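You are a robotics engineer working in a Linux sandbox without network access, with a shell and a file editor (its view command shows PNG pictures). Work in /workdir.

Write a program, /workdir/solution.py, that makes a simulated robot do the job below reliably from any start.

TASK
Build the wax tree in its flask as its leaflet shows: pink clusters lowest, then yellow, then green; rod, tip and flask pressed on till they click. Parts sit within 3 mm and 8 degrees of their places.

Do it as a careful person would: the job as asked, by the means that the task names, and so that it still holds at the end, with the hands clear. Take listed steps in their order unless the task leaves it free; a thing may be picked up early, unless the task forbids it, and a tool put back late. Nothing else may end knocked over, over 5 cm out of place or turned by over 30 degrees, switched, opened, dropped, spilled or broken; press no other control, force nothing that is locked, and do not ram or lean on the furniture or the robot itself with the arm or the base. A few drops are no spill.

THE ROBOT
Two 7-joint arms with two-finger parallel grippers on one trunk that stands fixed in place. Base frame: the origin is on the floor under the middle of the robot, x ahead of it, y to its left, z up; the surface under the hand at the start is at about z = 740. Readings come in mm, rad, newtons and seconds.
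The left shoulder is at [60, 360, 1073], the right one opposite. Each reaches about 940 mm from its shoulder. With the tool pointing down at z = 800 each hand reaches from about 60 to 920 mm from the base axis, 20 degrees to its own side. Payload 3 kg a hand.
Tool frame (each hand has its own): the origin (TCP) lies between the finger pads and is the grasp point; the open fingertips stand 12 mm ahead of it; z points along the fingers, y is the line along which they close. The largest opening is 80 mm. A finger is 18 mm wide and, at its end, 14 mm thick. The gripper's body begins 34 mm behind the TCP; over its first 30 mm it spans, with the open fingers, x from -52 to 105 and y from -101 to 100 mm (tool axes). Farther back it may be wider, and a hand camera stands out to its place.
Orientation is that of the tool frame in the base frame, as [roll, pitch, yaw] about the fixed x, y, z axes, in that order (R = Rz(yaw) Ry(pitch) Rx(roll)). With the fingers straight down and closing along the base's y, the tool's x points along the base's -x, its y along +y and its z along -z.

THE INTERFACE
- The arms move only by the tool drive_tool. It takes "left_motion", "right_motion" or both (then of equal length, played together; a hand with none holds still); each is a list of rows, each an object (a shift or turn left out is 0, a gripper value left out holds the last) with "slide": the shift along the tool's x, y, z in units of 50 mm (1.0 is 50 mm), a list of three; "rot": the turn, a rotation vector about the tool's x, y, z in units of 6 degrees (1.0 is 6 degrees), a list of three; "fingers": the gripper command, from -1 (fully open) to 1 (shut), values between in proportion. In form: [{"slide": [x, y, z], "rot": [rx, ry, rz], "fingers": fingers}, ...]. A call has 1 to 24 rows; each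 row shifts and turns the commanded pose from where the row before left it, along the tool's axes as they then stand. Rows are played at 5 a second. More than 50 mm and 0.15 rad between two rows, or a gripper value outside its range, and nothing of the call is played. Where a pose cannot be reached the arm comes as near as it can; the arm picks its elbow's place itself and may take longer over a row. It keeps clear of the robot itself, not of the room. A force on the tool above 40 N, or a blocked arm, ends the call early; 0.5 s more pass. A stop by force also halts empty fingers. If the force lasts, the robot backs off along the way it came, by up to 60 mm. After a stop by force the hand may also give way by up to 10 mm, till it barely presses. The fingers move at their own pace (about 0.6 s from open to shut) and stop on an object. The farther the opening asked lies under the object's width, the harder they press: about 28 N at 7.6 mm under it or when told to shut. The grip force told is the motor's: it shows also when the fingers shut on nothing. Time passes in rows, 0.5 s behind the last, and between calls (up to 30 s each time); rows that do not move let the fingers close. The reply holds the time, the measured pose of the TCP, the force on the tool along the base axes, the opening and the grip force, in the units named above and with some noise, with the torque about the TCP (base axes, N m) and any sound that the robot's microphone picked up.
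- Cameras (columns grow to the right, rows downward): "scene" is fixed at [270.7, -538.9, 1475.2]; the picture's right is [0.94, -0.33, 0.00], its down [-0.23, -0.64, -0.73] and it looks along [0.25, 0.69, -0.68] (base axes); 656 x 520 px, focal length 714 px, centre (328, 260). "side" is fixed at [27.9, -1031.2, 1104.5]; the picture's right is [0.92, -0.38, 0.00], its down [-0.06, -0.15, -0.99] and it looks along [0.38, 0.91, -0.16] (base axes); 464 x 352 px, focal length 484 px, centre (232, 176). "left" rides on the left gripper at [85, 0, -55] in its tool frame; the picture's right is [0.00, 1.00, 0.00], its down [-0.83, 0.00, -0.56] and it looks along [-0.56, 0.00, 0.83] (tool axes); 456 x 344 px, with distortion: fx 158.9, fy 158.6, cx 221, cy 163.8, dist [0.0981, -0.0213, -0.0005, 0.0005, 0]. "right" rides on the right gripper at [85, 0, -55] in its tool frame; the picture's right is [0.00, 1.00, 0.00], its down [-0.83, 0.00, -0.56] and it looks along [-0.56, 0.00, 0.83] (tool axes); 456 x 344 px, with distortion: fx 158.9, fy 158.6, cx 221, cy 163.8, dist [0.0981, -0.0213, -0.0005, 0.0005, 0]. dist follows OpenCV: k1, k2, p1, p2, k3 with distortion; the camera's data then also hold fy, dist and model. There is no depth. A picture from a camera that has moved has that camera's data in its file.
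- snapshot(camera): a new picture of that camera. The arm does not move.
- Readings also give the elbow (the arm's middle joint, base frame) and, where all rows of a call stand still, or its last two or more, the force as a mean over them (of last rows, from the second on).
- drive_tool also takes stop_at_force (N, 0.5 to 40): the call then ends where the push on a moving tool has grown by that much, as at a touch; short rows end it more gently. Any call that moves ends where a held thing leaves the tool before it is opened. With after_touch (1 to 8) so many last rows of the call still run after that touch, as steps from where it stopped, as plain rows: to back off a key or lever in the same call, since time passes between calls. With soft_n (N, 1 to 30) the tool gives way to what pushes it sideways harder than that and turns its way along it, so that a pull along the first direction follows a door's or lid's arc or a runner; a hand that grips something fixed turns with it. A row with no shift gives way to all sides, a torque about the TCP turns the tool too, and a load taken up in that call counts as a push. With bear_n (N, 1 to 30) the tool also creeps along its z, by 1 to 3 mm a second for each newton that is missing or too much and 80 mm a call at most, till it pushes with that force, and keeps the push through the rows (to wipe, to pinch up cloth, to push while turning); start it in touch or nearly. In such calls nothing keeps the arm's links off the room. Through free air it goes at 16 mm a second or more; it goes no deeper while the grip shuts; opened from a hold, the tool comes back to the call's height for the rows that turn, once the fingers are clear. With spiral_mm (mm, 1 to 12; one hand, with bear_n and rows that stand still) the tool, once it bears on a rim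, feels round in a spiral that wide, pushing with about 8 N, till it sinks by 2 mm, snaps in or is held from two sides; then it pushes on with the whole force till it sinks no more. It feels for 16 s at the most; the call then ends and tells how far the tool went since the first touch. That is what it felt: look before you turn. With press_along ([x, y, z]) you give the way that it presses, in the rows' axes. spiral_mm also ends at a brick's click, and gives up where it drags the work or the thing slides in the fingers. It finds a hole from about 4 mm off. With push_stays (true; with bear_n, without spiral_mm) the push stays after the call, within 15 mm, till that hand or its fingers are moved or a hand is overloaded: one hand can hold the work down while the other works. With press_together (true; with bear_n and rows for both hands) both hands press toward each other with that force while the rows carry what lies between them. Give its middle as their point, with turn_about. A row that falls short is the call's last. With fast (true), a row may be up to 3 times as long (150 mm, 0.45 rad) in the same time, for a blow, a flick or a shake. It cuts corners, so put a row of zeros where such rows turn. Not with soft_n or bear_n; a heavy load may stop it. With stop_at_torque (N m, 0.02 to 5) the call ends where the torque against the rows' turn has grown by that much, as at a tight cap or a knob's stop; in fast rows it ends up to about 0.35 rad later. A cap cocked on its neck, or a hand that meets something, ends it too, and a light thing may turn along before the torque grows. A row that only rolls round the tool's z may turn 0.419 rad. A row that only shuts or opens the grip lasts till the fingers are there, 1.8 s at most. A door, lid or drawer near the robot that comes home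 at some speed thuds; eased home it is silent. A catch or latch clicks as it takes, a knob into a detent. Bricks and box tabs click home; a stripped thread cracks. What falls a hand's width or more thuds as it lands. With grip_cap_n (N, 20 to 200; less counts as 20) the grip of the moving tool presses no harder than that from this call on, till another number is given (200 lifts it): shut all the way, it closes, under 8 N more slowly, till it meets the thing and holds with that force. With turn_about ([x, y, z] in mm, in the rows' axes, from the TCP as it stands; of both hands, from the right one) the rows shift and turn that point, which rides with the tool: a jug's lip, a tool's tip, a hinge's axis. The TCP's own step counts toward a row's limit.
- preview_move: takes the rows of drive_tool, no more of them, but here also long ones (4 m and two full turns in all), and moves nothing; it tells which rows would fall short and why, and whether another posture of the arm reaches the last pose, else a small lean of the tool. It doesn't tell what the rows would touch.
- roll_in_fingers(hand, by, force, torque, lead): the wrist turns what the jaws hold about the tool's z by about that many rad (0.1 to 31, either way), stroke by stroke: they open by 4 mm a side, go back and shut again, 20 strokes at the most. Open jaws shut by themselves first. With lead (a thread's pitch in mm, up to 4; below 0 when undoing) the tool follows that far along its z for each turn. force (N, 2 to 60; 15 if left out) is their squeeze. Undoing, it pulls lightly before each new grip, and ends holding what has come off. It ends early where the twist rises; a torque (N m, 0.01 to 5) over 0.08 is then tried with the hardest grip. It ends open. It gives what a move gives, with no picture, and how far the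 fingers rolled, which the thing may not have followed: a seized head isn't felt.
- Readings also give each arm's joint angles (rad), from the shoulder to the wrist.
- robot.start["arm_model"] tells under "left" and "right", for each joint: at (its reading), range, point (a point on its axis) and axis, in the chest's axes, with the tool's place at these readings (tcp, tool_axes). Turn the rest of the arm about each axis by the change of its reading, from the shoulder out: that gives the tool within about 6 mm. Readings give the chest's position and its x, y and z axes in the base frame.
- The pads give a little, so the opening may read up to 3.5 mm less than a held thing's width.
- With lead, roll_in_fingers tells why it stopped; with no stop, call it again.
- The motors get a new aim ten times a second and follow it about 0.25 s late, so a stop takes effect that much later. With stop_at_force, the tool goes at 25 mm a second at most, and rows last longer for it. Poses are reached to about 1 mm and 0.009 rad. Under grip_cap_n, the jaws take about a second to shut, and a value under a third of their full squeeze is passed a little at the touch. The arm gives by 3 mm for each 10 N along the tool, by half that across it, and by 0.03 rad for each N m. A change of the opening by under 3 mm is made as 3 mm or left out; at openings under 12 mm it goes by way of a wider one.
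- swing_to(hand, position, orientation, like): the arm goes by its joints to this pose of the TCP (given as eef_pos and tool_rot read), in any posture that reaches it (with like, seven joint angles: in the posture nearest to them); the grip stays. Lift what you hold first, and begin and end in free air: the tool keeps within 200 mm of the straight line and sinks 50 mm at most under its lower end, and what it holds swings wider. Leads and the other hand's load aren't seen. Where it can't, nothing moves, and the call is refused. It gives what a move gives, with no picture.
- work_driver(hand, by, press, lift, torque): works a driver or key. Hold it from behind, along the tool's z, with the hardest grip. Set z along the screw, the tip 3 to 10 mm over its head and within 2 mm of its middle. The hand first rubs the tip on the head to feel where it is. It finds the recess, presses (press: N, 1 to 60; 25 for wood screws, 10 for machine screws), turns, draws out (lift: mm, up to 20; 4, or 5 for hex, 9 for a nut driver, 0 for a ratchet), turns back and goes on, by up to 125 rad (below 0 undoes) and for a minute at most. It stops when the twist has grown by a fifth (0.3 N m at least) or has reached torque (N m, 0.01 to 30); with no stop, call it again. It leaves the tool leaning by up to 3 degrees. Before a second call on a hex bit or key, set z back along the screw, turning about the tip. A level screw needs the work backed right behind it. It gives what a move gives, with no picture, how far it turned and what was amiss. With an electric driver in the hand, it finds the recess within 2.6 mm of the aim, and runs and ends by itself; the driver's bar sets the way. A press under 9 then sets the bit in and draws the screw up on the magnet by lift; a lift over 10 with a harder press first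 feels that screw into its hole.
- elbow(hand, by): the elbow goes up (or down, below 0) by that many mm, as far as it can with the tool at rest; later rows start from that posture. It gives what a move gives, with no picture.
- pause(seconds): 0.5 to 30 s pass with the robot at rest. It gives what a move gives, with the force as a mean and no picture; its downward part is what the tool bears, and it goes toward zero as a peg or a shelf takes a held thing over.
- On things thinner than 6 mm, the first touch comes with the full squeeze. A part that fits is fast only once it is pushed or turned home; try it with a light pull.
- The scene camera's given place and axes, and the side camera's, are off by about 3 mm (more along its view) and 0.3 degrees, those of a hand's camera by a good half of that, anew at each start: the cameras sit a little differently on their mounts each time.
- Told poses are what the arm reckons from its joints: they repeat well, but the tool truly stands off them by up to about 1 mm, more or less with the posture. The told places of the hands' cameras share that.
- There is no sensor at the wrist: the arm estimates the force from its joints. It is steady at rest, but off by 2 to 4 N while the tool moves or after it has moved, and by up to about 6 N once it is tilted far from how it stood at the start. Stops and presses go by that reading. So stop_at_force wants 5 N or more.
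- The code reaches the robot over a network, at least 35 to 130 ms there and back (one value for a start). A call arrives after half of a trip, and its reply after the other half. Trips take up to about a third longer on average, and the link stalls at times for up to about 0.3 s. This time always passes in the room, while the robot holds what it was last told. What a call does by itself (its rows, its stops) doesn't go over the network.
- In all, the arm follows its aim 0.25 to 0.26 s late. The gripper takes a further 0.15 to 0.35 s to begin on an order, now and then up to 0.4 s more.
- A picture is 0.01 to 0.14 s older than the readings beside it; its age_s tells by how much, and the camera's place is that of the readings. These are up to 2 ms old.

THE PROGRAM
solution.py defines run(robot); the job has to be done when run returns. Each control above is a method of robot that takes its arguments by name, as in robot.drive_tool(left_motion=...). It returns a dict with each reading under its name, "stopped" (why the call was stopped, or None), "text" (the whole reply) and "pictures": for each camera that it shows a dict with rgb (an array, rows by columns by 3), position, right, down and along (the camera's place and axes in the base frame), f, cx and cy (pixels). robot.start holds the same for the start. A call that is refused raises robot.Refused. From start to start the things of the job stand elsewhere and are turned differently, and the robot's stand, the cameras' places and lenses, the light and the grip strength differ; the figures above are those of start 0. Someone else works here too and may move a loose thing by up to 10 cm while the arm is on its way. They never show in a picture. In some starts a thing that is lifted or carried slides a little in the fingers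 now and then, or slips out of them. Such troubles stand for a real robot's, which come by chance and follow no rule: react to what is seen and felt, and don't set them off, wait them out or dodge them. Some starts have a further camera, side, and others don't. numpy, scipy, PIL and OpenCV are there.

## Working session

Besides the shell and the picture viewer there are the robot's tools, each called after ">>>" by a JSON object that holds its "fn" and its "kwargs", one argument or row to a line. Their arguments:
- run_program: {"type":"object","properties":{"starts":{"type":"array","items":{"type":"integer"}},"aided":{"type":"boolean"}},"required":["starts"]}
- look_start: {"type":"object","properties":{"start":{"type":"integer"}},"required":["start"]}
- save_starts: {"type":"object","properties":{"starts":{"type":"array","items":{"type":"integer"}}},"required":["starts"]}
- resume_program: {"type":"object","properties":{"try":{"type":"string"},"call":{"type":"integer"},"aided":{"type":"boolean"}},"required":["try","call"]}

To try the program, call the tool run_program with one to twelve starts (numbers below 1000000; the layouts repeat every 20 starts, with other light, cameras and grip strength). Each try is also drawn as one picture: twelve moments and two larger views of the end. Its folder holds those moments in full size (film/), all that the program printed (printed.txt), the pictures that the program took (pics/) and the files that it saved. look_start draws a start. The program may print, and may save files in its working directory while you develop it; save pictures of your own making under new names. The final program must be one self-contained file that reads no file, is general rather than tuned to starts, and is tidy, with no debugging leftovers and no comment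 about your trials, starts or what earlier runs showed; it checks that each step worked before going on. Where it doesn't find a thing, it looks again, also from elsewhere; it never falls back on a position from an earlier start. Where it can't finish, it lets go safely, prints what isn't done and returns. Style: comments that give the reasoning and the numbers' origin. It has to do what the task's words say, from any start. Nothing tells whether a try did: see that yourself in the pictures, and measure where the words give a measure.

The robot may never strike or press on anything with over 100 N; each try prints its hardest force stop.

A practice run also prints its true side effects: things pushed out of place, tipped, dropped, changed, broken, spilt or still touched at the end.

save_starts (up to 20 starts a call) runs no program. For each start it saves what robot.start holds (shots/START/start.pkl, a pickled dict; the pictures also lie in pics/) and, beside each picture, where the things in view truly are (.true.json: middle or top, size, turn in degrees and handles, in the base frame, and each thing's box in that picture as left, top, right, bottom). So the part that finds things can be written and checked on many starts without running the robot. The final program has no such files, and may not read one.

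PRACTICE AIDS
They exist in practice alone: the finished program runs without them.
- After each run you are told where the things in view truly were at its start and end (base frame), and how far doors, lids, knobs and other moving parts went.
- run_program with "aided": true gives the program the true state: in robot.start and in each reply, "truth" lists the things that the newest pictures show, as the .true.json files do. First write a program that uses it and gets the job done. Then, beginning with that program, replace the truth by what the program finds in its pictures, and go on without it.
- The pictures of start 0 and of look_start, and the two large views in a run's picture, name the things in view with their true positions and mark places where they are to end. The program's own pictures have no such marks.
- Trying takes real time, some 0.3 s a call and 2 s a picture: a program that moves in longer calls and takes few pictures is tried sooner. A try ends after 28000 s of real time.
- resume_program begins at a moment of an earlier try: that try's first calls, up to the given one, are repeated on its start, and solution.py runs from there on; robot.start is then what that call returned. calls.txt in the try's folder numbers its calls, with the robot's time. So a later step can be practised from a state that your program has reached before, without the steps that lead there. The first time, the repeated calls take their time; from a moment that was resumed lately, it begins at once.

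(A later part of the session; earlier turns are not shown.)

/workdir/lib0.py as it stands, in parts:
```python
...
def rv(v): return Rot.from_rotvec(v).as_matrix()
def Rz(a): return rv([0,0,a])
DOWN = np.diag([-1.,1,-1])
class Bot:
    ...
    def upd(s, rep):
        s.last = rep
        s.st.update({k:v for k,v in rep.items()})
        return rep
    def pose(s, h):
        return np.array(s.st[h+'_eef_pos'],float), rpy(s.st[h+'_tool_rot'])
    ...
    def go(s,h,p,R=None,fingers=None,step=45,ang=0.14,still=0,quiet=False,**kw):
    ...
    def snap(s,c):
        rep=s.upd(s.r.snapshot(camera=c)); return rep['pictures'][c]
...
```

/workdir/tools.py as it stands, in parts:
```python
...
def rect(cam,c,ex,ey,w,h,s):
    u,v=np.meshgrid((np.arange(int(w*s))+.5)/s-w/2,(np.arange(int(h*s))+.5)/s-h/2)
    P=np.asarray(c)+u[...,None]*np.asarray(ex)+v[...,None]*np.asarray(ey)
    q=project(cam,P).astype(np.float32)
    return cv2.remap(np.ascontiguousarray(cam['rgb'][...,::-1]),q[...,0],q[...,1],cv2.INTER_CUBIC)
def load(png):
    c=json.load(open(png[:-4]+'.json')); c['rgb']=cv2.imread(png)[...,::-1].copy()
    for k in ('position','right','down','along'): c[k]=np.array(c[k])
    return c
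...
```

>>> {"fn": "run_program", "kwargs": {
  "starts": [2,3],
  "aided": true
}}

```text
start 2: the program ran to its end; ended at 299 s after 307 calls; force stops 0; side effects: wax tier8 is still touched; picture: runs/015_start2/film.png
truly, at the start (base frame, mm): sprue base middle [408.0, -88.0, 748.0], turned -1.0 degrees; bead cluster middle [518.0, 177.0, 746.0], turned 97.0 degrees; bead cluster middle [523.0, 456.0, 746.0], turned 37.0 degrees; disc cluster middle [609.0, 358.0, 746.0], turned -169.0 degrees; disc cluster middle [343.0, 26.0, 746.0], turned 82.0 degrees; earring cluster middle [542.0, 265.0, 746.0], turned 105.0 degrees; earring cluster middle [442.0, 269.0, 746.0], turned -10.0 degrees; earring cluster middle [524.0, 393.0, 746.0], turned -174.0 degrees; earring cluster middle [411.0, 208.0, 746.0], turned -102.0 degrees; flask sleeve middle [507.0, 78.0, 757.0], turned 31.0 degrees; sprue rod middle [605.0, 70.0, 805.0], turned -90.0 degrees; wax tip middle [442.0, 342.0, 747.0], turned -50.0 degrees; casting flask middle [621.0, -110.0, 770.0], turned -129.0 degrees; hatch panel middle [590.0, -213.0, 786.0], turned 180.0 degrees; barrel panel middle [590.0, -255.0, 786.0], turned 0.0 degrees; barrel panel middle [590.0, -293.0, 786.0], turned 0.0 degrees
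truly, at the end (base frame, mm): sprue base middle [408.0, -88.0, 748.0], turned -1.0 degrees; bead cluster middle [514.0, 176.0, 746.0], turned 97.0 degrees; bead cluster middle [525.0, 454.0, 746.0], turned 37.0 degrees; disc cluster middle [609.0, 356.0, 746.0], turned -169.0 degrees; disc cluster middle [339.0, 28.0, 746.0], turned 82.0 degrees; earring cluster middle [524.0, 392.0, 768.0], turned -175.0 degrees; earring cluster middle [524.0, 393.0, 757.0], turned 8.0 degrees; earring cluster middle [524.0, 393.0, 746.0], turned -172.0 degrees; earring cluster middle [404.0, 209.0, 776.0], turned -102.0 degrees; flask sleeve middle [507.0, 78.0, 757.0], turned 31.0 degrees; sprue rod middle [605.0, 70.0, 805.0], turned -90.0 degrees; wax tip middle [442.0, 342.0, 747.0], turned -50.0 degrees; casting flask middle [621.0, -110.0, 770.0], turned -129.0 degrees; bearing bush middle [358.0, -375.0, 748.0], turned -90.0 degrees; contact ring middle [415.0, -404.0, 746.0], turned -90.0 degrees; shaft spacer middle [425.0, -348.0, 751.0], turned -90.0 degrees
0 after z746.0
bead 758 [-0.2 -0.4 -0.9] 24:24.5/0.1 18.8:18.4/0.0 16.3:16.3/2.1 up 16.3/2.6 z788.0 tilt0 after z746.0
bead 756 [-0.3 -0.4 -1. ] 24:24.1/0.0 18.8:19.0/0.0 16.9:16.3/0.4 up 16.3/0.5 z789.0 tilt0 after z746.0
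bead 759.0 [ 0.3 -0.4 -0.2] 24:24.5/0.1 18.8:18.4/0.0 16.3:16.3/2.4 up 16.3/2.3 z787.0 tilt0 after z746.0
disc 760 [-0.3 -0.5 -0.3] 24:24.1/0.1 18.8:19.4/0.1 17.3:16.3/0.2 up 16.3/0.2 z785.0 tilt0 after z746.0
disc 758 [-0.3 -0.9 -1. ] 24:24.5/0.0 18.8:18.4/0.0 16.3:16.3/2.4 up 16.3/2.4 z788.0 tilt1 after z746.0
disc 756 [ 0.2 -0.4 -0.5] 24:24.1/0.1 18.8:19.0/0.1 16.9:16.3/0.6 up 16.3/0.4 z790.0 tilt0 after z746.0
disc 759.0 [-0.2 -0.2 -1.1] 24:24.5/0.1 18.8:18.4/0.1 16.3:16.3/1.8 up 16.3/1.8 z787.0 tilt1 after z746.0
disc 760 [-1.  -0.5  0.2] 24:24.1/0.1 18.8:19.0/0.0 16.9:16.3/0.9 up 16.3/0.3 z785.0 tilt0 after z746.0
disc 758 [-0.9 -0.4  0. ] 24:24.5/0.0 18.8:18.4/0.1 16.3:16.3/2.6 up 16.3/2.3 z787.0 tilt0 after z746.0
disc 756 [-1.1 -0.4 -0.8] 24:24.1/0.0 18.8:19.0/0.0 16.9:16.3/0.9 up 16.3/0.3 z790.0 tilt0 after z746.0
disc 759.0 [-0.8 -0.1 -0.2] 24:24.5/0.0 18.8:18.4/0.1 16.3:16.3/2.0 up 16.3/2.2 z787.0 tilt0 after z746.0
earr 760 [-0.3 -0.3 -0.7] 24:24.1/0.0 18.8:19.0/0.0 16.9:17.0/2.4 up 17.0/1.8 z787.0 tilt1 after z746.0
earr 758 [-0.1 -0.1 -0.5] 24:23.8/0.1 18.8:19.0/0.0 16.9:16.7/2.3 up 16.7/2.3 z788.0 tilt0 after z746.0
earr 756 [ 0.  -0.6 -1.2] 24:23.5/0.0 18.8:18.7/0.0 16.6:16.7/2.7 up 16.7/2.7 z790.0 tilt0 after z780.0
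   lost {'name': 'earring cluster', 'centre': [548.0, 266.0, 780.0], 'size': [47.0, 29.0, 12.0], 'yaw': 105.0, 'tilt': 0, 'foot_top_z': [774.0, 786.0]}
earr 760 [ 0.2 -0.5 -1.1] 24:23.5/0.0 18.8:18.4/0.1 16.3:17.0/4.3 up 17.0/3.9 z797.0 tilt0 after z746.0
earr 758 [-0.3  0.  -0.4] 24:24.1/0.1 18.8:19.0/0.0 16.9:16.7/1.9 up 16.7/2.1 z799.0 tilt0 after z789.0
   lost {'name': 'earring cluster', 'centre': [441.0, 273.0, 789.0], 'size': [47.0, 29.0, 12.0], 'yaw': 171.0, 'tilt': 0, 'foot_top_z': [783.0, 795.0]}
earr 760 [ 0.  -0.8 -1.2] 24:23.8/0.0 18.8:18.7/0.1 16.6:17.0/3.3 up 17.0/3.1 z808.0 tilt0 after z757.0
   lost {'name': 'earring cluster', 'centre': [524.0, 393.0, 757.0], 'size': [47.0, 29.0, 12.0], 'yaw': 8.0, 'tilt': 0, 'foot_top_z': [751.0, 763.0]}
earr 760 [-0.3 -0.7 -0.9] 24:24.1/0.1 18.8:19.0/0.0 16.9:16.7/1.6 up 16.7/1.7 z785.0 tilt0 after z776.0
   lost {'name': 'earring cluster', 'centre': [404.0, 209.0, 776.0], 'size': [47.0, 29.0, 12.0], 'yaw': -102.0, 'tilt': 0, 'foot_top_z': [770.0, 782.0]}

start 3: the program ran to its end; ended at 217 s after 212 calls; force stops 0; side effects: wax tier5 is still touched; wax tier7 is still touched; picture: runs/015_start3/film.png
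truly, at the start (base frame, mm): sprue base middle [386.0, 56.0, 748.0], turned 145.0 degrees; bead cluster middle [423.0, 467.0, 746.0], turned -52.0 degrees; bead cluster middle [369.0, 273.0, 746.0], turned 162.0 degrees; disc cluster middle [445.0, 153.0, 746.0], turned 41.0 degrees; disc cluster middle [605.0, 54.0, 746.0], turned -107.0 degrees; earring cluster middle [593.0, 365.0, 746.0], turned 178.0 degrees; earring cluster middle [539.0, 210.0, 746.0], turned 20.0 degrees; earring cluster middle [601.0, 442.0, 746.0], turned -137.0 degrees; earring cluster middle [660.0, 300.0, 746.0], turned 134.0 degrees; flask sleeve middle [497.0, 23.0, 757.0], turned -8.0 degrees; sprue rod middle [605.0, 120.0, 805.0], turned -90.0 degrees; wax tip middle [546.0, 136.0, 747.0], turned -83.0 degrees; casting flask middle [659.0, -57.0, 770.0], turned 26.0 degrees; hatch panel middle [590.0, -163.0, 786.0], turned 180.0 degrees; barrel panel middle [590.0, -205.0, 786.0], turned 0.0 degrees; barrel panel middle [590.0, -243.0, 786.0], turned 0.0 degrees
truly, at the end (base frame, mm): sprue base middle [386.0, 56.0, 748.0], turned 145.0 degrees; bead cluster middle [422.0, 465.0, 746.0], turned -52.0 degrees; bead cluster middle [369.0, 273.0, 746.0], turned 162.0 degrees; disc cluster middle [445.0, 153.0, 746.0], turned 41.0 degrees; disc cluster middle [605.0, 54.0, 746.0], turned -107.0 degrees; earring cluster middle [605.0, 437.0, 787.0], turned -137.0 degrees; earring cluster middle [539.0, 210.0, 746.0], turned 20.0 degrees; earring cluster middle [596.0, 447.0, 776.0], turned -137.0 degrees; earring cluster middle [660.0, 300.0, 746.0], turned 134.0 degrees; flask sleeve middle [497.0, 23.0, 757.0], turned -8.0 degrees; sprue rod middle [605.0, 120.0, 805.0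], turned -90.0 degrees; wax tip middle [546.0, 136.0, 747.0], turned -83.0 degrees; casting flask middle [659.0, -57.0, 770.0], turned 26.0 degrees; wax tree leaflet middle [831.0, 273.0, 873.0], turned -95.0 degrees; bearing bush middle [358.0, -325.0, 748.0], turned -90.0 degrees; contact ring middle [415.0, -354.0, 746.0], turned -90.0 degrees
bead 760 [-0.5  0.  -0.6] 24:24.2/0.0 18.8:19.1/0.1 17.0:16.5/0.4 up 16.5/0.9 z785.0 tilt0 after z746.0
bead 758 [-0.3  0.2 -0.6] 24:24.4/0.2 18.8:18.5/0.2 16.4:16.3/3.4 up 16.3/3.5 z788.0 tilt0 after z746.0
bead 756 [-0.2 -0.1 -1.2] 24:24.2/0.0 18.8:19.1/0.1 17.0:16.5/0.6 up 16.5/1.0 z789.0 tilt0 after z746.0
bead 759.0 [ 0.1  0.4 -1. ] 24:24.4/0.1 18.8:18.5/0.0 16.4:16.3/3.5 up 16.3/3.6 z787.0 tilt0 after z746.0
bead 760 [-0.1  0.1 -0.5] 24:24.2/0.0 18.8:19.1/0.0 17.0:16.5/0.6 up 16.5/0.9 z785.0 tilt0 after z746.0
bead 758 [ 0.   0.4 -0.6] 24:24.4/0.0 18.8:18.5/0.1 16.4:16.3/4.0 up 16.3/3.5 z787.0 tilt0 after z746.0
bead 756 [ 0.4 -0.2 -0.7] 24:24.2/0.0 18.8:19.1/0.0 17.0:16.5/1.2 up 16.5/1.3 z790.0 tilt0 after z746.0
bead 759.0 [ 0.  0. -1.] 24:24.4/0.1 18.8:18.5/0.1 16.4:16.3/3.0 up 16.3/3.8 z786.0 tilt0 after z746.0
disc 760 [ 0.1  0.4 -0.5] 24:24.2/0.0 18.8:19.1/0.1 17.0:16.5/0.9 up 16.5/1.1 z785.0 tilt0 after z746.0
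disc 758 [ 0.1  0.4 -0.9] 24:24.4/0.0 18.8:18.5/0.0 16.4:16.1/3.4 up 16.1/3.8 z787.0 tilt0 after z746.0
disc 756 [ 0.1  0.  -1.1] 24:24.2/0.1 18.8:19.1/0.1 17.0:16.5/1.1 up 16.5/1.8 z790.0 tilt0 after z746.0
disc 759.0 [ 0.4 -0.2 -0.6] 24:24.4/0.0 18.8:18.5/0.1 16.4:16.1/3.5 up 16.1/2.8 z786.0 tilt1 after z746.0
earr 760 [ 0.3  0.5 -0.4] 24:24.2/0.0 18.8:19.1/0.0 17.0:16.5/1.9 up 16.5/1.7 z786.0 tilt0 after z746.0
earr 758 [-0.1 -0.3 -1. ] 24:23.5/0.1 18.8:18.7/0.1 16.6:16.3/3.1 up 16.3/3.0 z788.0 tilt0 after z746.0
earr 756 [-0.1  0.  -1.1] 24:24.2/0.0 18.8:19.1/0.1 17.0:16.5/1.6 up 16.5/1.1 z790.0 tilt0 after z780.0
   lost {'name': 'earring cluster', 'centre': [592.0, 370.0, 780.0], 'size': [47.0, 29.0, 12.0], 'yaw': 180.0, 'tilt': 0, 'foot_top_z': [774.0, 786.0]}
earr 760 [ 0.  -0.1 -1.1] 24:23.5/0.1 18.8:18.7/0.0 16.6:16.5/4.2 up 16.5/4.5 z797.0 tilt0 after z787.0
   lost {'name': 'earring cluster', 'centre': [605.0, 437.0, 787.0], 'size': [47.0, 29.0, 12.0], 'yaw': -137.0, 'tilt': 1, 'foot_top_z': [781.0, 793.0]}
```

```bash
cd /workdir; python3 - <<'EOF'
import cv2,glob,numpy as np
f=sorted(glob.glob('runs/015_start2/pics/*left.png'))
print(len(f),f[-4:])
ims=[cv2.resize(cv2.imread(x)[60:240,130:320],None,fx=3,fy=3,interpolation=cv2.INTER_CUBIC) for x in f[-4:]]
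cv2.imwrite('v/a.png',np.vstack([np.hstack(ims[:2]),np.hstack(ims[2:])]))
EOF
```

```text
75 ['runs/015_start2/pics/332_left.png', 'runs/015_start2/pics/339_left.png', 'runs/015_start2/pics/343_left.png', 'runs/015_start2/pics/344_left.png']
```

View /workdir/v/a.png

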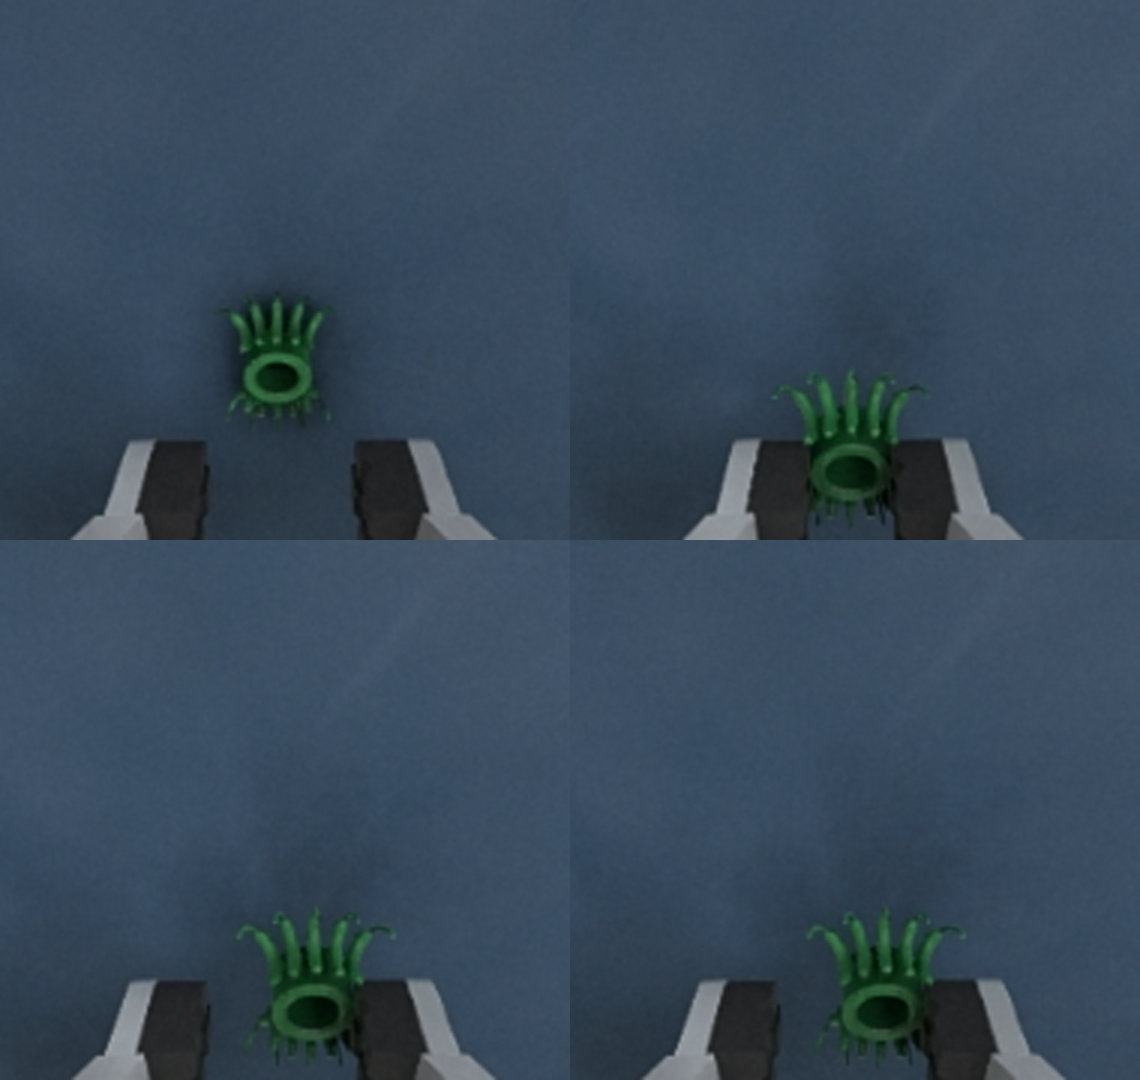

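```bash
cd /workdir && cat lib0.py > solution.py && cat >> solution.py <<'EOF'
def wrap(a,per): return (a+per/2)%per-per/2
def Ry(a): return rv([0,a,0])
def run(robot):
    b=Bot(robot); L='left'
    def fing(w): return 1-w/40
    def W(): return b.st['left_gripper_width']
    def grip(w,**k):
        b.upd(robot.drive_tool(left_motion=[{'fingers':fing(w)}],**k)); return '%s:%s/%s%s'%(round(w,1),W(),b.st['left_grip_force'],'CRACK' if 'crack' in b.last['text'] else '')
    b.go('right',[350,-400,1100],DOWN,quiet=True)
    b.go(L,[450,300,1050],DOWN,quiet=True)
    b.snap('left'); T=b.st['truth']
    cl=[t for t in T if 'earring' in t['name']]
    rod=np.array([t for t in robot.start['truth'] if 'rod' in t['name']][0]['centre'])
    if rod[1]<100:
        b.go(L,[450,150,1000],DOWN,quiet=True)
        Rr=Rz(np.pi/2)@DOWN@Ry(np.radians(56))
        print(Rr.round(2))
        if Rr[1,2]<0: Rr=Rz(np.pi/2)@DOWN@Ry(-np.radians(56))
        b.go('right',[450,-60,1090],Rr)
        out=[]
        for a in (-90,-45,0,45,90,135):
            b.go(L,[450,150,1000],Rz(np.radians(a))@DOWN,quiet=True,still=1); pl=b.pose(L); out.append((pl,b.snap('right')))
        b.go(L,[450,150,1000],DOWN,quiet=True,fingers=fing(17))
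        b.go(L,[450,150,1080],DOWN,quiet=True); pl=b.pose(L); out.append((pl,b.snap('right')))
        b.go(L,[450,150,1080],Rz(-np.pi/2)@DOWN,quiet=True); pl=b.pose(L); out.append((pl,b.snap('right')))
        pickle.dump(out,open('hand.pkl','wb'))
        b.go('right',[350,-400,1100],DOWN,quiet=True)
    def near(name,c):
        b.snap('left'); t=[t for t in b.st['truth'] if t['name']==name]
        if not t: return None
        return min(t,key=lambda t:np.linalg.norm(np.array(t['centre'][:2])-c[:2]))
    for t in cl:
        c=np.array(t['centre'],float)
        if np.linalg.norm(c[:2]-rod[:2])<135 or c[0]>rod[0]+30: continue
        yaw=wrap(np.radians(t['yaw']),np.pi); R=Rz(yaw)@DOWN
        b.go(L,[*b.cmd[L][0][:2],900],quiet=True); b.go(L,[c[0],c[1],900],R,fingers=fing(30),quiet=True)
        b.go(L,[c[0],c[1],790],R,quiet=True)
        for th,dep,off in ((25,4,5),(20,3.5,5),(25,5,7),(20,4.5,7),(15,3.5,7)):
            t=near(t['name'],c)
            if t is None or t['centre'][2]>750 or t['tilt']>5: print('   lost',t); break
            c=np.array(t['centre'],float); yaw=wrap(np.radians(t['yaw']),np.pi); R0=Rz(yaw)@DOWN
            a=np.radians(th); R=R0@Ry(a)
            if R[2,0]<0: R=R0@Ry(-a)
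            ex=R0[:,0]
            corner=np.array([c[0],c[1],751-dep-off*np.tan(a)])-off*ex
            p=corner-R@np.array([-9,0,12.])
            up=np.array([0,0,1.])
            b.go(L,p+15*up,R,quiet=True); b.go(L,p+0.6*up,R,quiet=True,step=5,still=2)
            q,_=b.pose(L)
            grip(24); s=grip(18.7)
            s+=' '+grip(W()-2.1)
            r=b.go(L,p+40*up,R,quiet=True,step=15,still=1); s+=' up %s/%s'%(W(),b.st['left_grip_force'])
            u=near(t['name'],c); s+=' z%s tilt%s'%(u['centre'][2],u['tilt'])
            b.go(L,p+up,R,quiet=True,step=15,still=1); grip(30)
            b.go(L,p+30*up,R,quiet=True,step=15)
            u=near(t['name'],c); s+=' after z%s'%(u['centre'][2])
            print(th,dep,off,np.round(q-p,1),s)
EOF
```

```text
(no output)
```

>>> {"fn": "run_program", "kwargs": {
  "starts": [2,3],
  "aided": true
}}

```text
start 2: the program ran to its end; ended at 279 s after 275 calls; force stops 2, the hardest at 40 N; side effects: none; picture: runs/016_start2/film.png
truly, at the start (base frame, mm): sprue base middle [408.0, -88.0, 748.0], turned -1.0 degrees; bead cluster middle [518.0, 177.0, 746.0], turned 97.0 degrees; bead cluster middle [523.0, 456.0, 746.0], turned 37.0 degrees; disc cluster middle [609.0, 358.0, 746.0], turned -169.0 degrees; disc cluster middle [343.0, 26.0, 746.0], turned 82.0 degrees; earring cluster middle [542.0, 265.0, 746.0], turned 105.0 degrees; earring cluster middle [442.0, 269.0, 746.0], turned -10.0 degrees; earring cluster middle [524.0, 393.0, 746.0], turned -174.0 degrees; earring cluster middle [411.0, 208.0, 746.0], turned -102.0 degrees; flask sleeve middle [507.0, 78.0, 757.0], turned 31.0 degrees; sprue rod middle [605.0, 70.0, 805.0], turned -90.0 degrees; wax tip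 middle [442.0, 342.0, 747.0], turned -50.0 degrees; casting flask middle [621.0, -110.0, 770.0], turned -129.0 degrees; hatch panel middle [590.0, -213.0, 786.0], turned 180.0 degrees; barrel panel middle [590.0, -255.0, 786.0], turned 0.0 degrees; barrel panel middle [590.0, -293.0, 786.0], turned 0.0 degrees
truly, at the end (base frame, mm): sprue base middle [408.0, -88.0, 748.0], turned -1.0 degrees; bead cluster middle [518.0, 177.0, 746.0], turned 97.0 degrees; bead cluster middle [523.0, 456.0, 746.0], turned 37.0 degrees; disc cluster middle [609.0, 358.0, 746.0], turned -169.0 degrees; disc cluster middle [343.0, 26.0, 746.0], turned 82.0 degrees; earring cluster middle [538.0, 266.0, 746.0], turned 105.0 degrees; earring cluster middle [441.0, 268.0, 746.0], turned -11.0 degrees; earring cluster middle [519.0, 399.0, 746.0], turned -175.0 degrees; earring cluster middle [403.0, 207.0, 746.0], turned -102.0 degrees; flask sleeve middle [507.0, 78.0, 757.0], turned 31.0 degrees; sprue rod middle [605.0, 70.0, 805.0], turned -90.0 degrees; wax tip middle [442.0, 342.0, 747.0], turned -50.0 degrees; casting flask middle [621.0, -110.0, 770.0], turned -129.0 degrees; bearing bush middle [358.0, -375.0, 748.0], turned -90.0 degrees; contact ring middle [415.0, -404.0, 746.0], turned -90.0 degrees; shaft spacer middle [425.0, -348.0, 751.0], turned -90.0 degrees
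[[-0.   -1.   -0.  ]
 [-0.56  0.   -0.83]
 [ 0.83  0.   -0.56]]
right go [ 450.  -60. 1090.] err [ 0.3  0.6 -0.4] [-0.08  0.01  0.24] F [-2.8, -1.9, 2.0] w 79.9 t 9.3 []
25 4 5 [-0.5  0.4 -0.2] 18.7:19.0/0.1 16.9:16.3/0.7 up 16.3/1.3 z785.0 tilt0 after z746.0
20 3.5 5 [-1.1  0.4  0.1] 18.7:18.4/0.0 16.3:16.3/2.1 up 16.3/2.4 z785.0 tilt1 after z746.0
25 5 7 [-0.8  0.8 -0.1] 18.7:19.0/0.0 16.9:17.3/3.0 up 17.3/3.7 z785.0 tilt1 after z746.0
STOP stopped in row 4 (left hand): the held thing left the tool; the commanded pose is now the measured one
20 4.5 7 [-0.9  1.  -0.1] 18.7:18.4/0.0 16.3:17.0/4.6 up 15.3/0.1 z746.0 tilt0 after z746.0
15 3.5 7 [0.  0.3 1.4] 18.7:18.4/0.2 16.3:16.3/1.8 up 16.3/2.2 z785.0 tilt1 after z746.0
25 4 5 [ 0.3 -0.1  0.9] 18.7:18.4/0.0 16.3:16.3/2.8 up 16.3/2.5 z786.0 tilt0 after z746.0
20 3.5 5 [-0.1 -0.3  1.1] 18.7:19.0/0.2 16.9:16.3/0.8 up 16.3/0.6 z785.0 tilt0 after z746.0
25 5 7 [-0.7  0.4  1.2] 18.7:18.4/0.1 16.3:16.3/2.4 up 16.3/2.2 z786.0 tilt1 after z746.0
20 4.5 7 [-0.6  0.1  1. ] 18.7:18.4/0.1 16.3:16.3/2.4 up 16.3/2.6 z786.0 tilt1 after z746.0
15 3.5 7 [-1.1  0.3  1.4] 18.7:19.0/0.0 16.9:16.3/1.0 up 16.3/0.1 z785.0 tilt0 after z746.0
25 4 5 [-1.2  0.4  1.1] 18.7:18.4/0.1 16.3:16.3/2.0 up 16.3/2.2 z785.0 tilt0 after z746.0
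20 3.5 5 [-1.3  0.2  1. ] 18.7:19.0/0.1 16.9:16.3/0.5 up 16.3/0.1 z785.0 tilt0 after z746.0
25 5 7 [-1.9  0.1  0.8] 18.7:18.4/0.0 16.3:16.7/2.8 up 16.7/2.9 z786.0 tilt1 after z746.0
20 4.5 7 [-1.2  0.   0.9] 18.7:18.4/0.0 16.3:16.7/3.4 up 16.7/3.2 z785.0 tilt2 after z746.0
15 3.5 7 [-2.3 -0.1  1.1] 18.7:18.7/0.1 16.6:16.0/3.4 up 16.0/3.2 z784.0 tilt1 after z746.0
25 4 5 [-2.   0.   0.5] 18.7:19.0/0.3 16.9:16.3/1.1 up 16.3/0.6 z785.0 tilt1 after z746.0
20 3.5 5 [-2.9  0.4  0.2] 18.7:18.4/0.4 16.3:16.3/2.3 up 16.3/1.4 z786.0 tilt1 after z746.0
25 5 7 [-2.8 -0.6  0.7] 18.7:19.0/0.1 16.9:17.3/2.8 up 17.3/2.9 z786.0 tilt1 after z746.0
20 4.5 7 [-2.3 -1.1  0.7] 18.7:16.3/0.8 14.2:15.6/8.2 up 15.6/8.5 z786.0 tilt2 after z746.0
15 3.5 7 [-2.7 -0.9  0.8] 18.7:18.7/0.4 16.6:16.0/0.9 up 16.0/1.3 z785.0 tilt1 after z746.0

start 3: the program ran to its end; ended at 132 s after 129 calls; force stops 0; side effects: none; picture: runs/016_start3/film.png
truly, at the start (base frame, mm): sprue base middle [386.0, 56.0, 748.0], turned 145.0 degrees; bead cluster middle [423.0, 467.0, 746.0], turned -52.0 degrees; bead cluster middle [369.0, 273.0, 746.0], turned 162.0 degrees; disc cluster middle [445.0, 153.0, 746.0], turned 41.0 degrees; disc cluster middle [605.0, 54.0, 746.0], turned -107.0 degrees; earring cluster middle [593.0, 365.0, 746.0], turned 178.0 degrees; earring cluster middle [539.0, 210.0, 746.0], turned 20.0 degrees; earring cluster middle [601.0, 442.0, 746.0], turned -137.0 degrees; earring cluster middle [660.0, 300.0, 746.0], turned 134.0 degrees; flask sleeve middle [497.0, 23.0, 757.0], turned -8.0 degrees; sprue rod middle [605.0, 120.0, 805.0], turned -90.0 degrees; wax tip middle [546.0, 136.0, 747.0], turned -83.0 degrees; casting flask middle [659.0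, -57.0, 770.0], turned 26.0 degrees; hatch panel middle [590.0, -163.0, 786.0], turned 180.0 degrees; barrel panel middle [590.0, -205.0, 786.0], turned 0.0 degrees; barrel panel middle [590.0, -243.0, 786.0], turned 0.0 degrees
truly, at the end (base frame, mm): sprue base middle [386.0, 56.0, 748.0], turned 145.0 degrees; bead cluster middle [423.0, 467.0, 746.0], turned -52.0 degrees; bead cluster middle [369.0, 273.0, 746.0], turned 162.0 degrees; disc cluster middle [445.0, 153.0, 746.0], turned 41.0 degrees; disc cluster middle [605.0, 54.0, 746.0], turned -107.0 degrees; earring cluster middle [647.0, 359.0, 746.0], turned 179.0 degrees; earring cluster middle [539.0, 210.0, 746.0], turned 20.0 degrees; earring cluster middle [599.0, 438.0, 746.0], turned -138.0 degrees; earring cluster middle [660.0, 300.0, 746.0], turned 134.0 degrees; flask sleeve middle [497.0, 23.0, 757.0], turned -8.0 degrees; sprue rod middle [605.0, 120.0, 805.0], turned -90.0 degrees; wax tip middle [546.0, 136.0, 747.0], turned -83.0 degrees; casting flask middle [659.0, -57.0, 770.0], turned 26.0 degrees; wax tree leaflet middle [831.0, 273.0, 873.0], turned -95.0 degrees; bearing bush middle [358.0, -325.0, 748.0], turned -90.0 degrees; contact ring middle [415.0, -354.0, 746.0], turned -90.0 degrees
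25 4 5 [-0.3  0.2  0.1] 18.7:19.1/0.1 17.0:16.5/1.3 up 16.5/0.8 z786.0 tilt5 after z746.0
20 3.5 5 [-0.5  0.5 -0. ] 18.7:18.5/0.0 16.4:15.4/4.7 up 15.4/4.8 z784.0 tilt0 after z746.0
25 5 7 [-1.   0.7 -0.4] 18.7:18.5/0.0 16.4:16.7/6.4 up 16.7/5.5 z786.0 tilt1 after z746.0
STOP stopped in row 4 (left hand): the held thing left the tool; the commanded pose is now the measured one
20 4.5 7 [-0.7  0.3  0.2] 18.7:18.7/0.0 16.6:16.7/4.1 up 16.7/4.5 z786.0 tilt3 after z746.0
15 3.5 7 [-0.6 -0.2  0.8] 18.7:18.7/0.1 16.6:15.8/1.0 up 15.8/1.0 z785.0 tilt1 after z746.0
25 4 5 [-0.3 -0.1  0.4] 18.7:18.7/0.1 16.6:16.3/2.1 up 16.3/1.0 z786.0 tilt0 after z746.0
20 3.5 5 [-0.3 -0.4  0.8] 18.7:19.1/0.0 17.0:16.3/0.5 up 16.5/1.0 z785.0 tilt1 after z746.0
25 5 7 [-0.3 -0.8  0.8] 18.7:18.5/0.1 16.4:16.7/5.9 up 16.7/6.1 z786.0 tilt1 after z746.0
20 4.5 7 [-0.6 -0.7  0.4] 18.7:18.7/0.2 16.6:16.3/2.5 up 16.3/2.8 z785.0 tilt2 after z746.0
15 3.5 7 [-0.6 -1.2  0.6] 18.7:18.3/0.1 16.2:15.8/6.3 up 15.6/5.2 z784.0 tilt1 after z746.0
```

```bash
cd /workdir; cat runs/016_start2/printed.txt
```

```text
[[-0.   -1.   -0.  ]
 [-0.56  0.   -0.83]
 [ 0.83  0.   -0.56]]
right go [ 450.  -60. 1090.] err [ 0.3  0.6 -0.4] [-0.08  0.01  0.24] F [-2.8, -1.9, 2.0] w 79.9 t 9.3 []
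25 4 5 [-0.5  0.4 -0.2] 18.7:19.0/0.1 16.9:16.3/0.7 up 16.3/1.3 z785.0 tilt0 after z746.0
20 3.5 5 [-1.1  0.4  0.1] 18.7:18.4/0.0 16.3:16.3/2.1 up 16.3/2.4 z785.0 tilt1 after z746.0
25 5 7 [-0.8  0.8 -0.1] 18.7:19.0/0.0 16.9:17.3/3.0 up 17.3/3.7 z785.0 tilt1 after z746.0
STOP stopped in row 4 (left hand): the held thing left the tool; the commanded pose is now the measured one
20 4.5 7 [-0.9  1.  -0.1] 18.7:18.4/0.0 16.3:17.0/4.6 up 15.3/0.1 z746.0 tilt0 after z746.0
15 3.5 7 [0.  0.3 1.4] 18.7:18.4/0.2 16.3:16.3/1.8 up 16.3/2.2 z785.0 tilt1 after z746.0
25 4 5 [ 0.3 -0.1  0.9] 18.7:18.4/0.0 16.3:16.3/2.8 up 16.3/2.5 z786.0 tilt0 after z746.0
20 3.5 5 [-0.1 -0.3  1.1] 18.7:19.0/0.2 16.9:16.3/0.8 up 16.3/0.6 z785.0 tilt0 after z746.0
25 5 7 [-0.7  0.4  1.2] 18.7:18.4/0.1 16.3:16.3/2.4 up 16.3/2.2 z786.0 tilt1 after z746.0
20 4.5 7 [-0.6  0.1  1. ] 18.7:18.4/0.1 16.3:16.3/2.4 up 16.3/2.6 z786.0 tilt1 after z746.0
15 3.5 7 [-1.1  0.3  1.4] 18.7:19.0/0.0 16.9:16.3/1.0 up 16.3/0.1 z785.0 tilt0 after z746.0
25 4 5 [-1.2  0.4  1.1] 18.7:18.4/0.1 16.3:16.3/2.0 up 16.3/2.2 z785.0 tilt0 after z746.0
20 3.5 5 [-1.3  0.2  1. ] 18.7:19.0/0.1 16.9:16.3/0.5 up 16.3/0.1 z785.0 tilt0 after z746.0
25 5 7 [-1.9  0.1  0.8] 18.7:18.4/0.0 16.3:16.7/2.8 up 16.7/2.9 z786.0 tilt1 after z746.0
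20 4.5 7 [-1.2  0.   0.9] 18.7:18.4/0.0 16.3:16.7/3.4 up 16.7/3.2 z785.0 tilt2 after z746.0
15 3.5 7 [-2.3 -0.1  1.1] 18.7:18.7/0.1 16.6:16.0/3.4 up 16.0/3.2 z784.0 tilt1 after z746.0
25 4 5 [-2.   0.   0.5] 18.7:19.0/0.3 16.9:16.3/1.1 up 16.3/0.6 z785.0 tilt1 after z746.0
20 3.5 5 [-2.9  0.4  0.2] 18.7:18.4/0.4 16.3:16.3/2.3 up 16.3/1.4 z786.0 tilt1 after z746.0
25 5 7 [-2.8 -0.6  0.7] 18.7:19.0/0.1 16.9:17.3/2.8 up 17.3/2.9 z786.0 tilt1 after z746.0
20 4.5 7 [-2.3 -1.1  0.7] 18.7:16.3/0.8 14.2:15.6/8.2 up 15.6/8.5 z786.0 tilt2 after z746.0
15 3.5 7 [-2.7 -0.9  0.8] 18.7:18.7/0.4 16.6:16.0/0.9 up 16.0/1.3 z785.0 tilt1 after z746.0
```

```bash
cd /workdir && grep -n -i -E "stop|force" runs/016_start2/calls.txt | cut -c1-300 | head; sed -n 1,5p runs/016_start2/calls.txt | cut -c1-300; python3 - <<'EOF'
import pickle,cv2,numpy as np
o=pickle.load(open('runs/016_start2/hand.pkl','rb'))
ims=[cv2.resize(np.ascontiguousarray(c['rgb'][0:230,70:370,::-1][::-1,::-1]),None,fx=1.6,fy=1.6,interpolation=cv2.INTER_CUBIC) for p,c in o]
ims.append(ims[0]*0)
cv2.imwrite('v/a.png',np.vstack([np.hstack(ims[i:i+3]) for i in (0,3,6)]))
EOF
```

```text
1 2.4 s drive_tool
2 3.8 s drive_tool
3 3.8 s snapshot
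4 6.0 s drive_tool
5 9.3 s drive_tool
```

View /workdir/v/a.png

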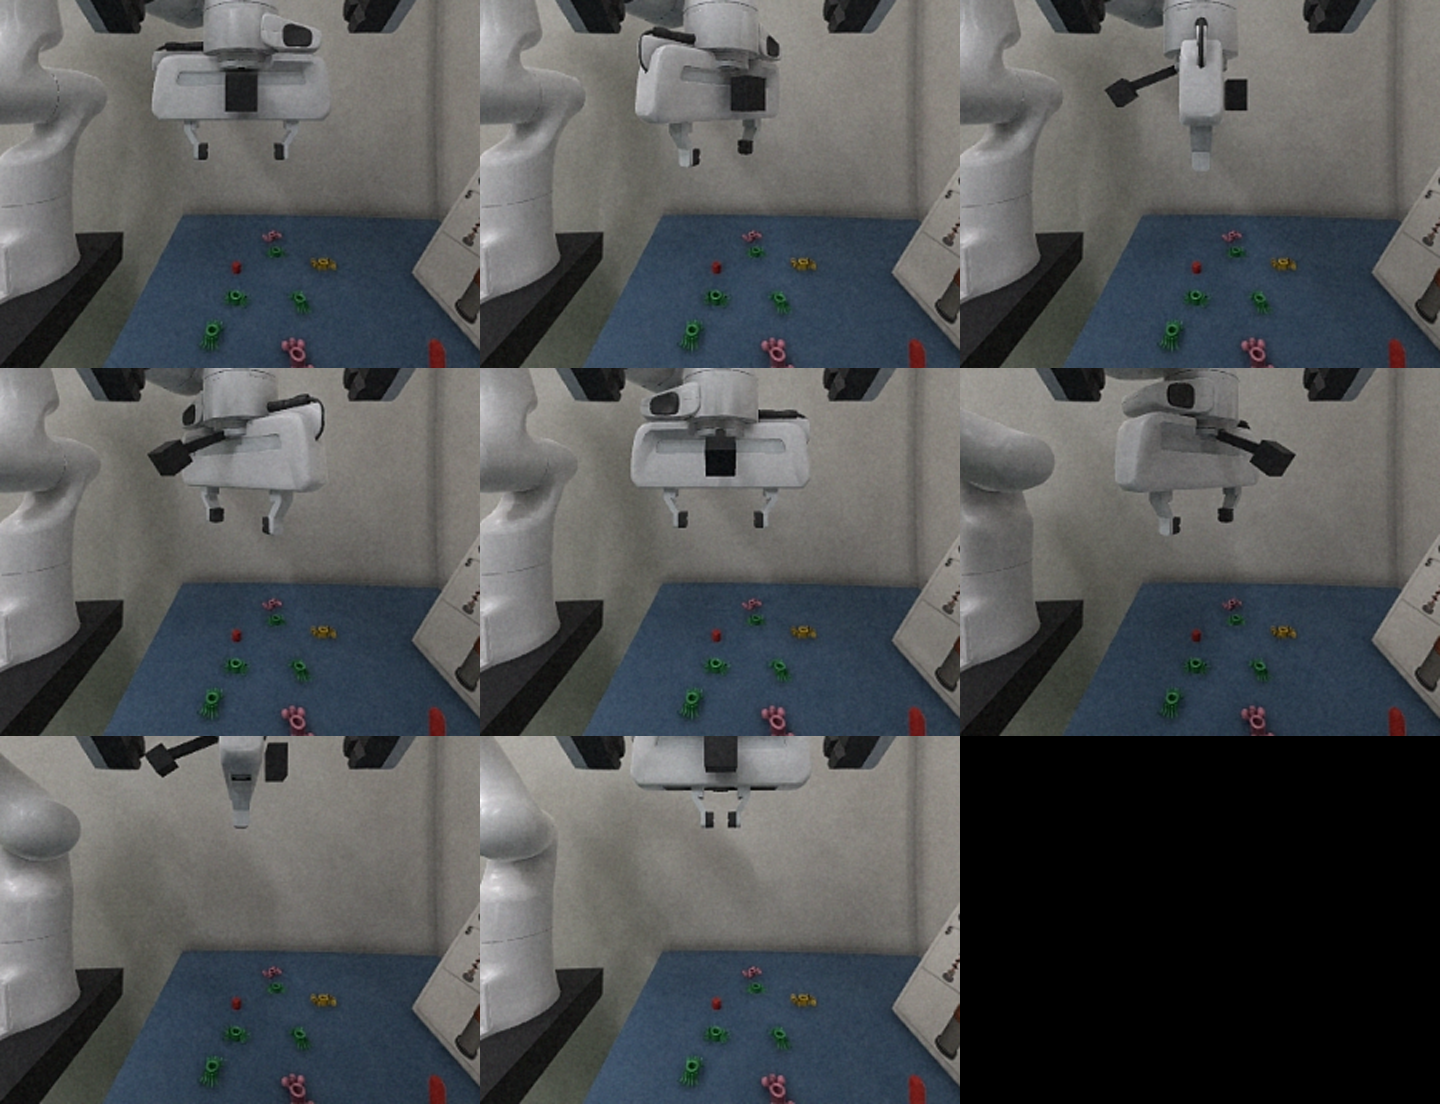

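```bash
cd /workdir && python3 - <<'EOF'
import pickle,cv2,numpy as np
from tools import *
o=pickle.load(open('runs/016_start2/hand.pkl','rb'))
def pan(k,ax,off=0):
    (p,R),c=o[k]; s=3
    n=R[:,1-ax]; 
    im=rect(c,p+R@[0,0,-70]+n*off,R[:,ax],R[:,2],240,200,s)
    im=np.clip(im*1.5,0,255).astype(np.uint8)
    for x in range(-120,121,20):
        cv2.line(im,((x+120)*s,0),((x+120)*s,600),(0,200,255) if x==0 else (0,120,0),1); cv2.putText(im,str(x),((x+120)*s+2,12),0,.4,(0,0,255),1)
    for z in range(-160,31,20):
        cv2.line(im,(0,(z+170)*s),(720,(z+170)*s),(0,200,255) if z==0 else (0,120,0),1); cv2.putText(im,str(z),(2,(z+170)*s-2),0,.4,(0,0,255),1)
    return im
cv2.imwrite('v/a.png',np.vstack([np.hstack([pan(2,0),pan(6,0)]),np.hstack([pan(0,1),pan(7,1)])]))
EOF
```

```text
(no output)
```

View /workdir/v/a.png

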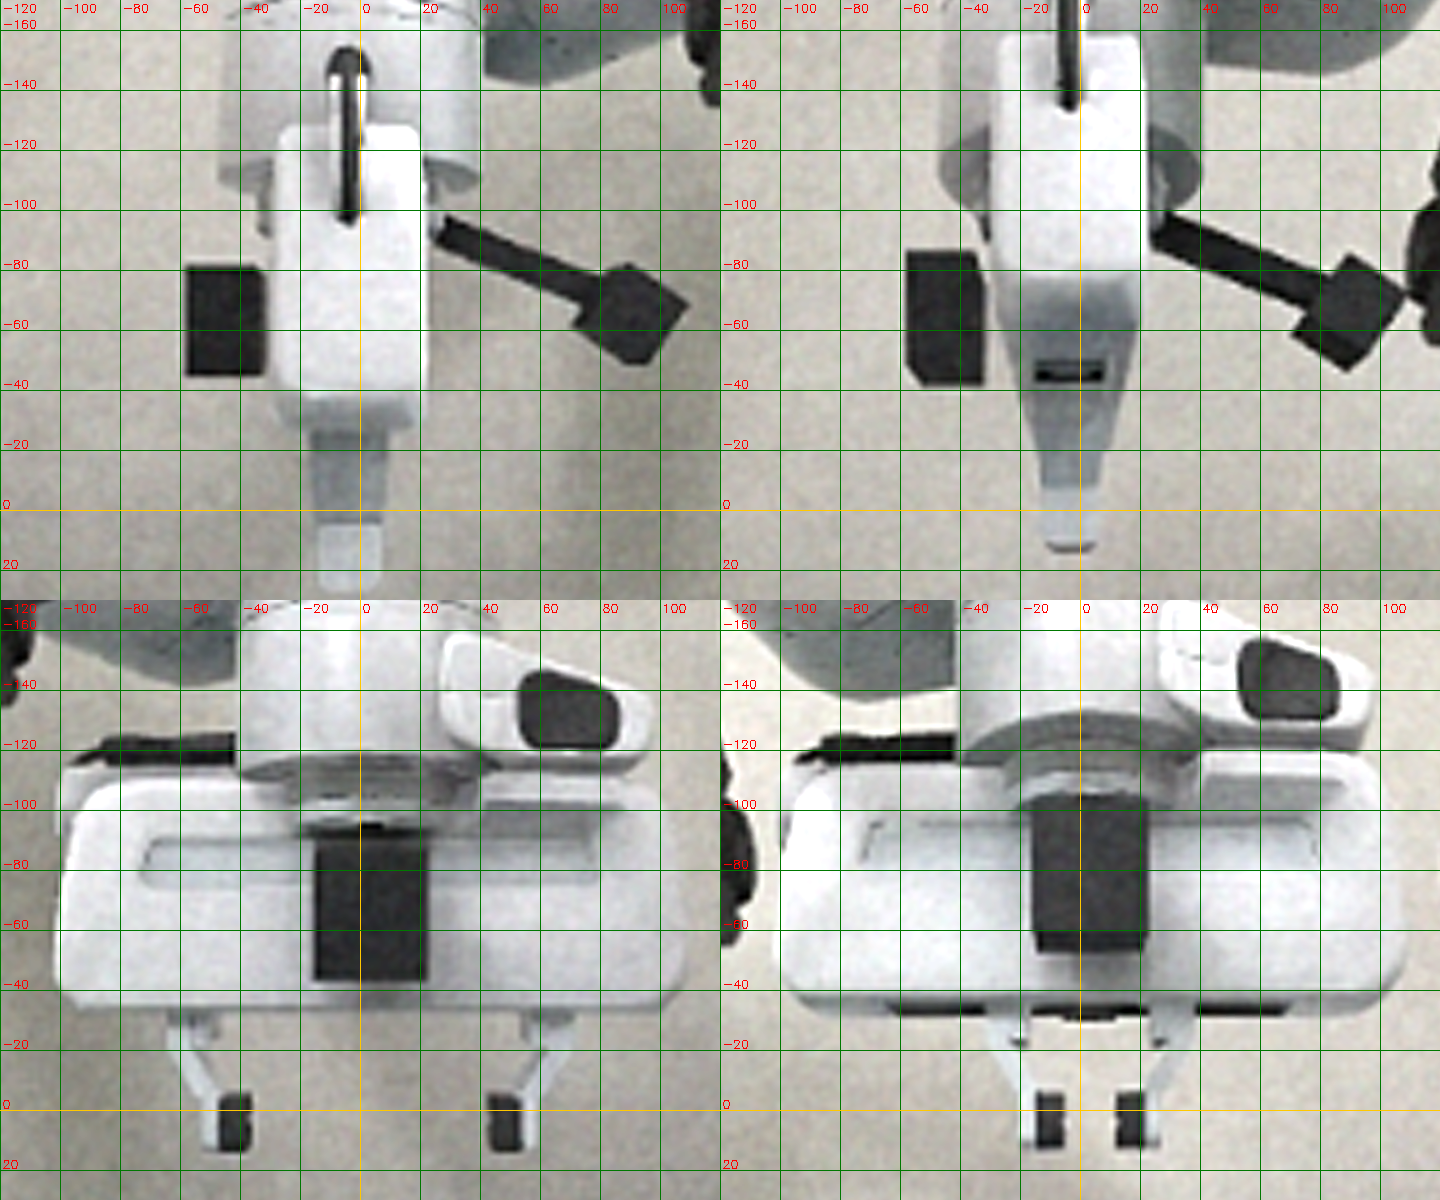

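```bash
cd /workdir
sed -i "s/        s.last = rep$/        s.last = rep\n        if rep.get('stopped'): print('STOPPED',rep['stopped'],rep['time'],rep.get('left_ft_force'),rep.get('left_eef_pos'))/" lib0.py solution.py && grep -n STOPPED solution.py
```

```text
13:        if rep.get('stopped'): print('STOPPED',rep['stopped'],rep['time'],rep.get('left_ft_force'),rep.get('left_eef_pos'))
```

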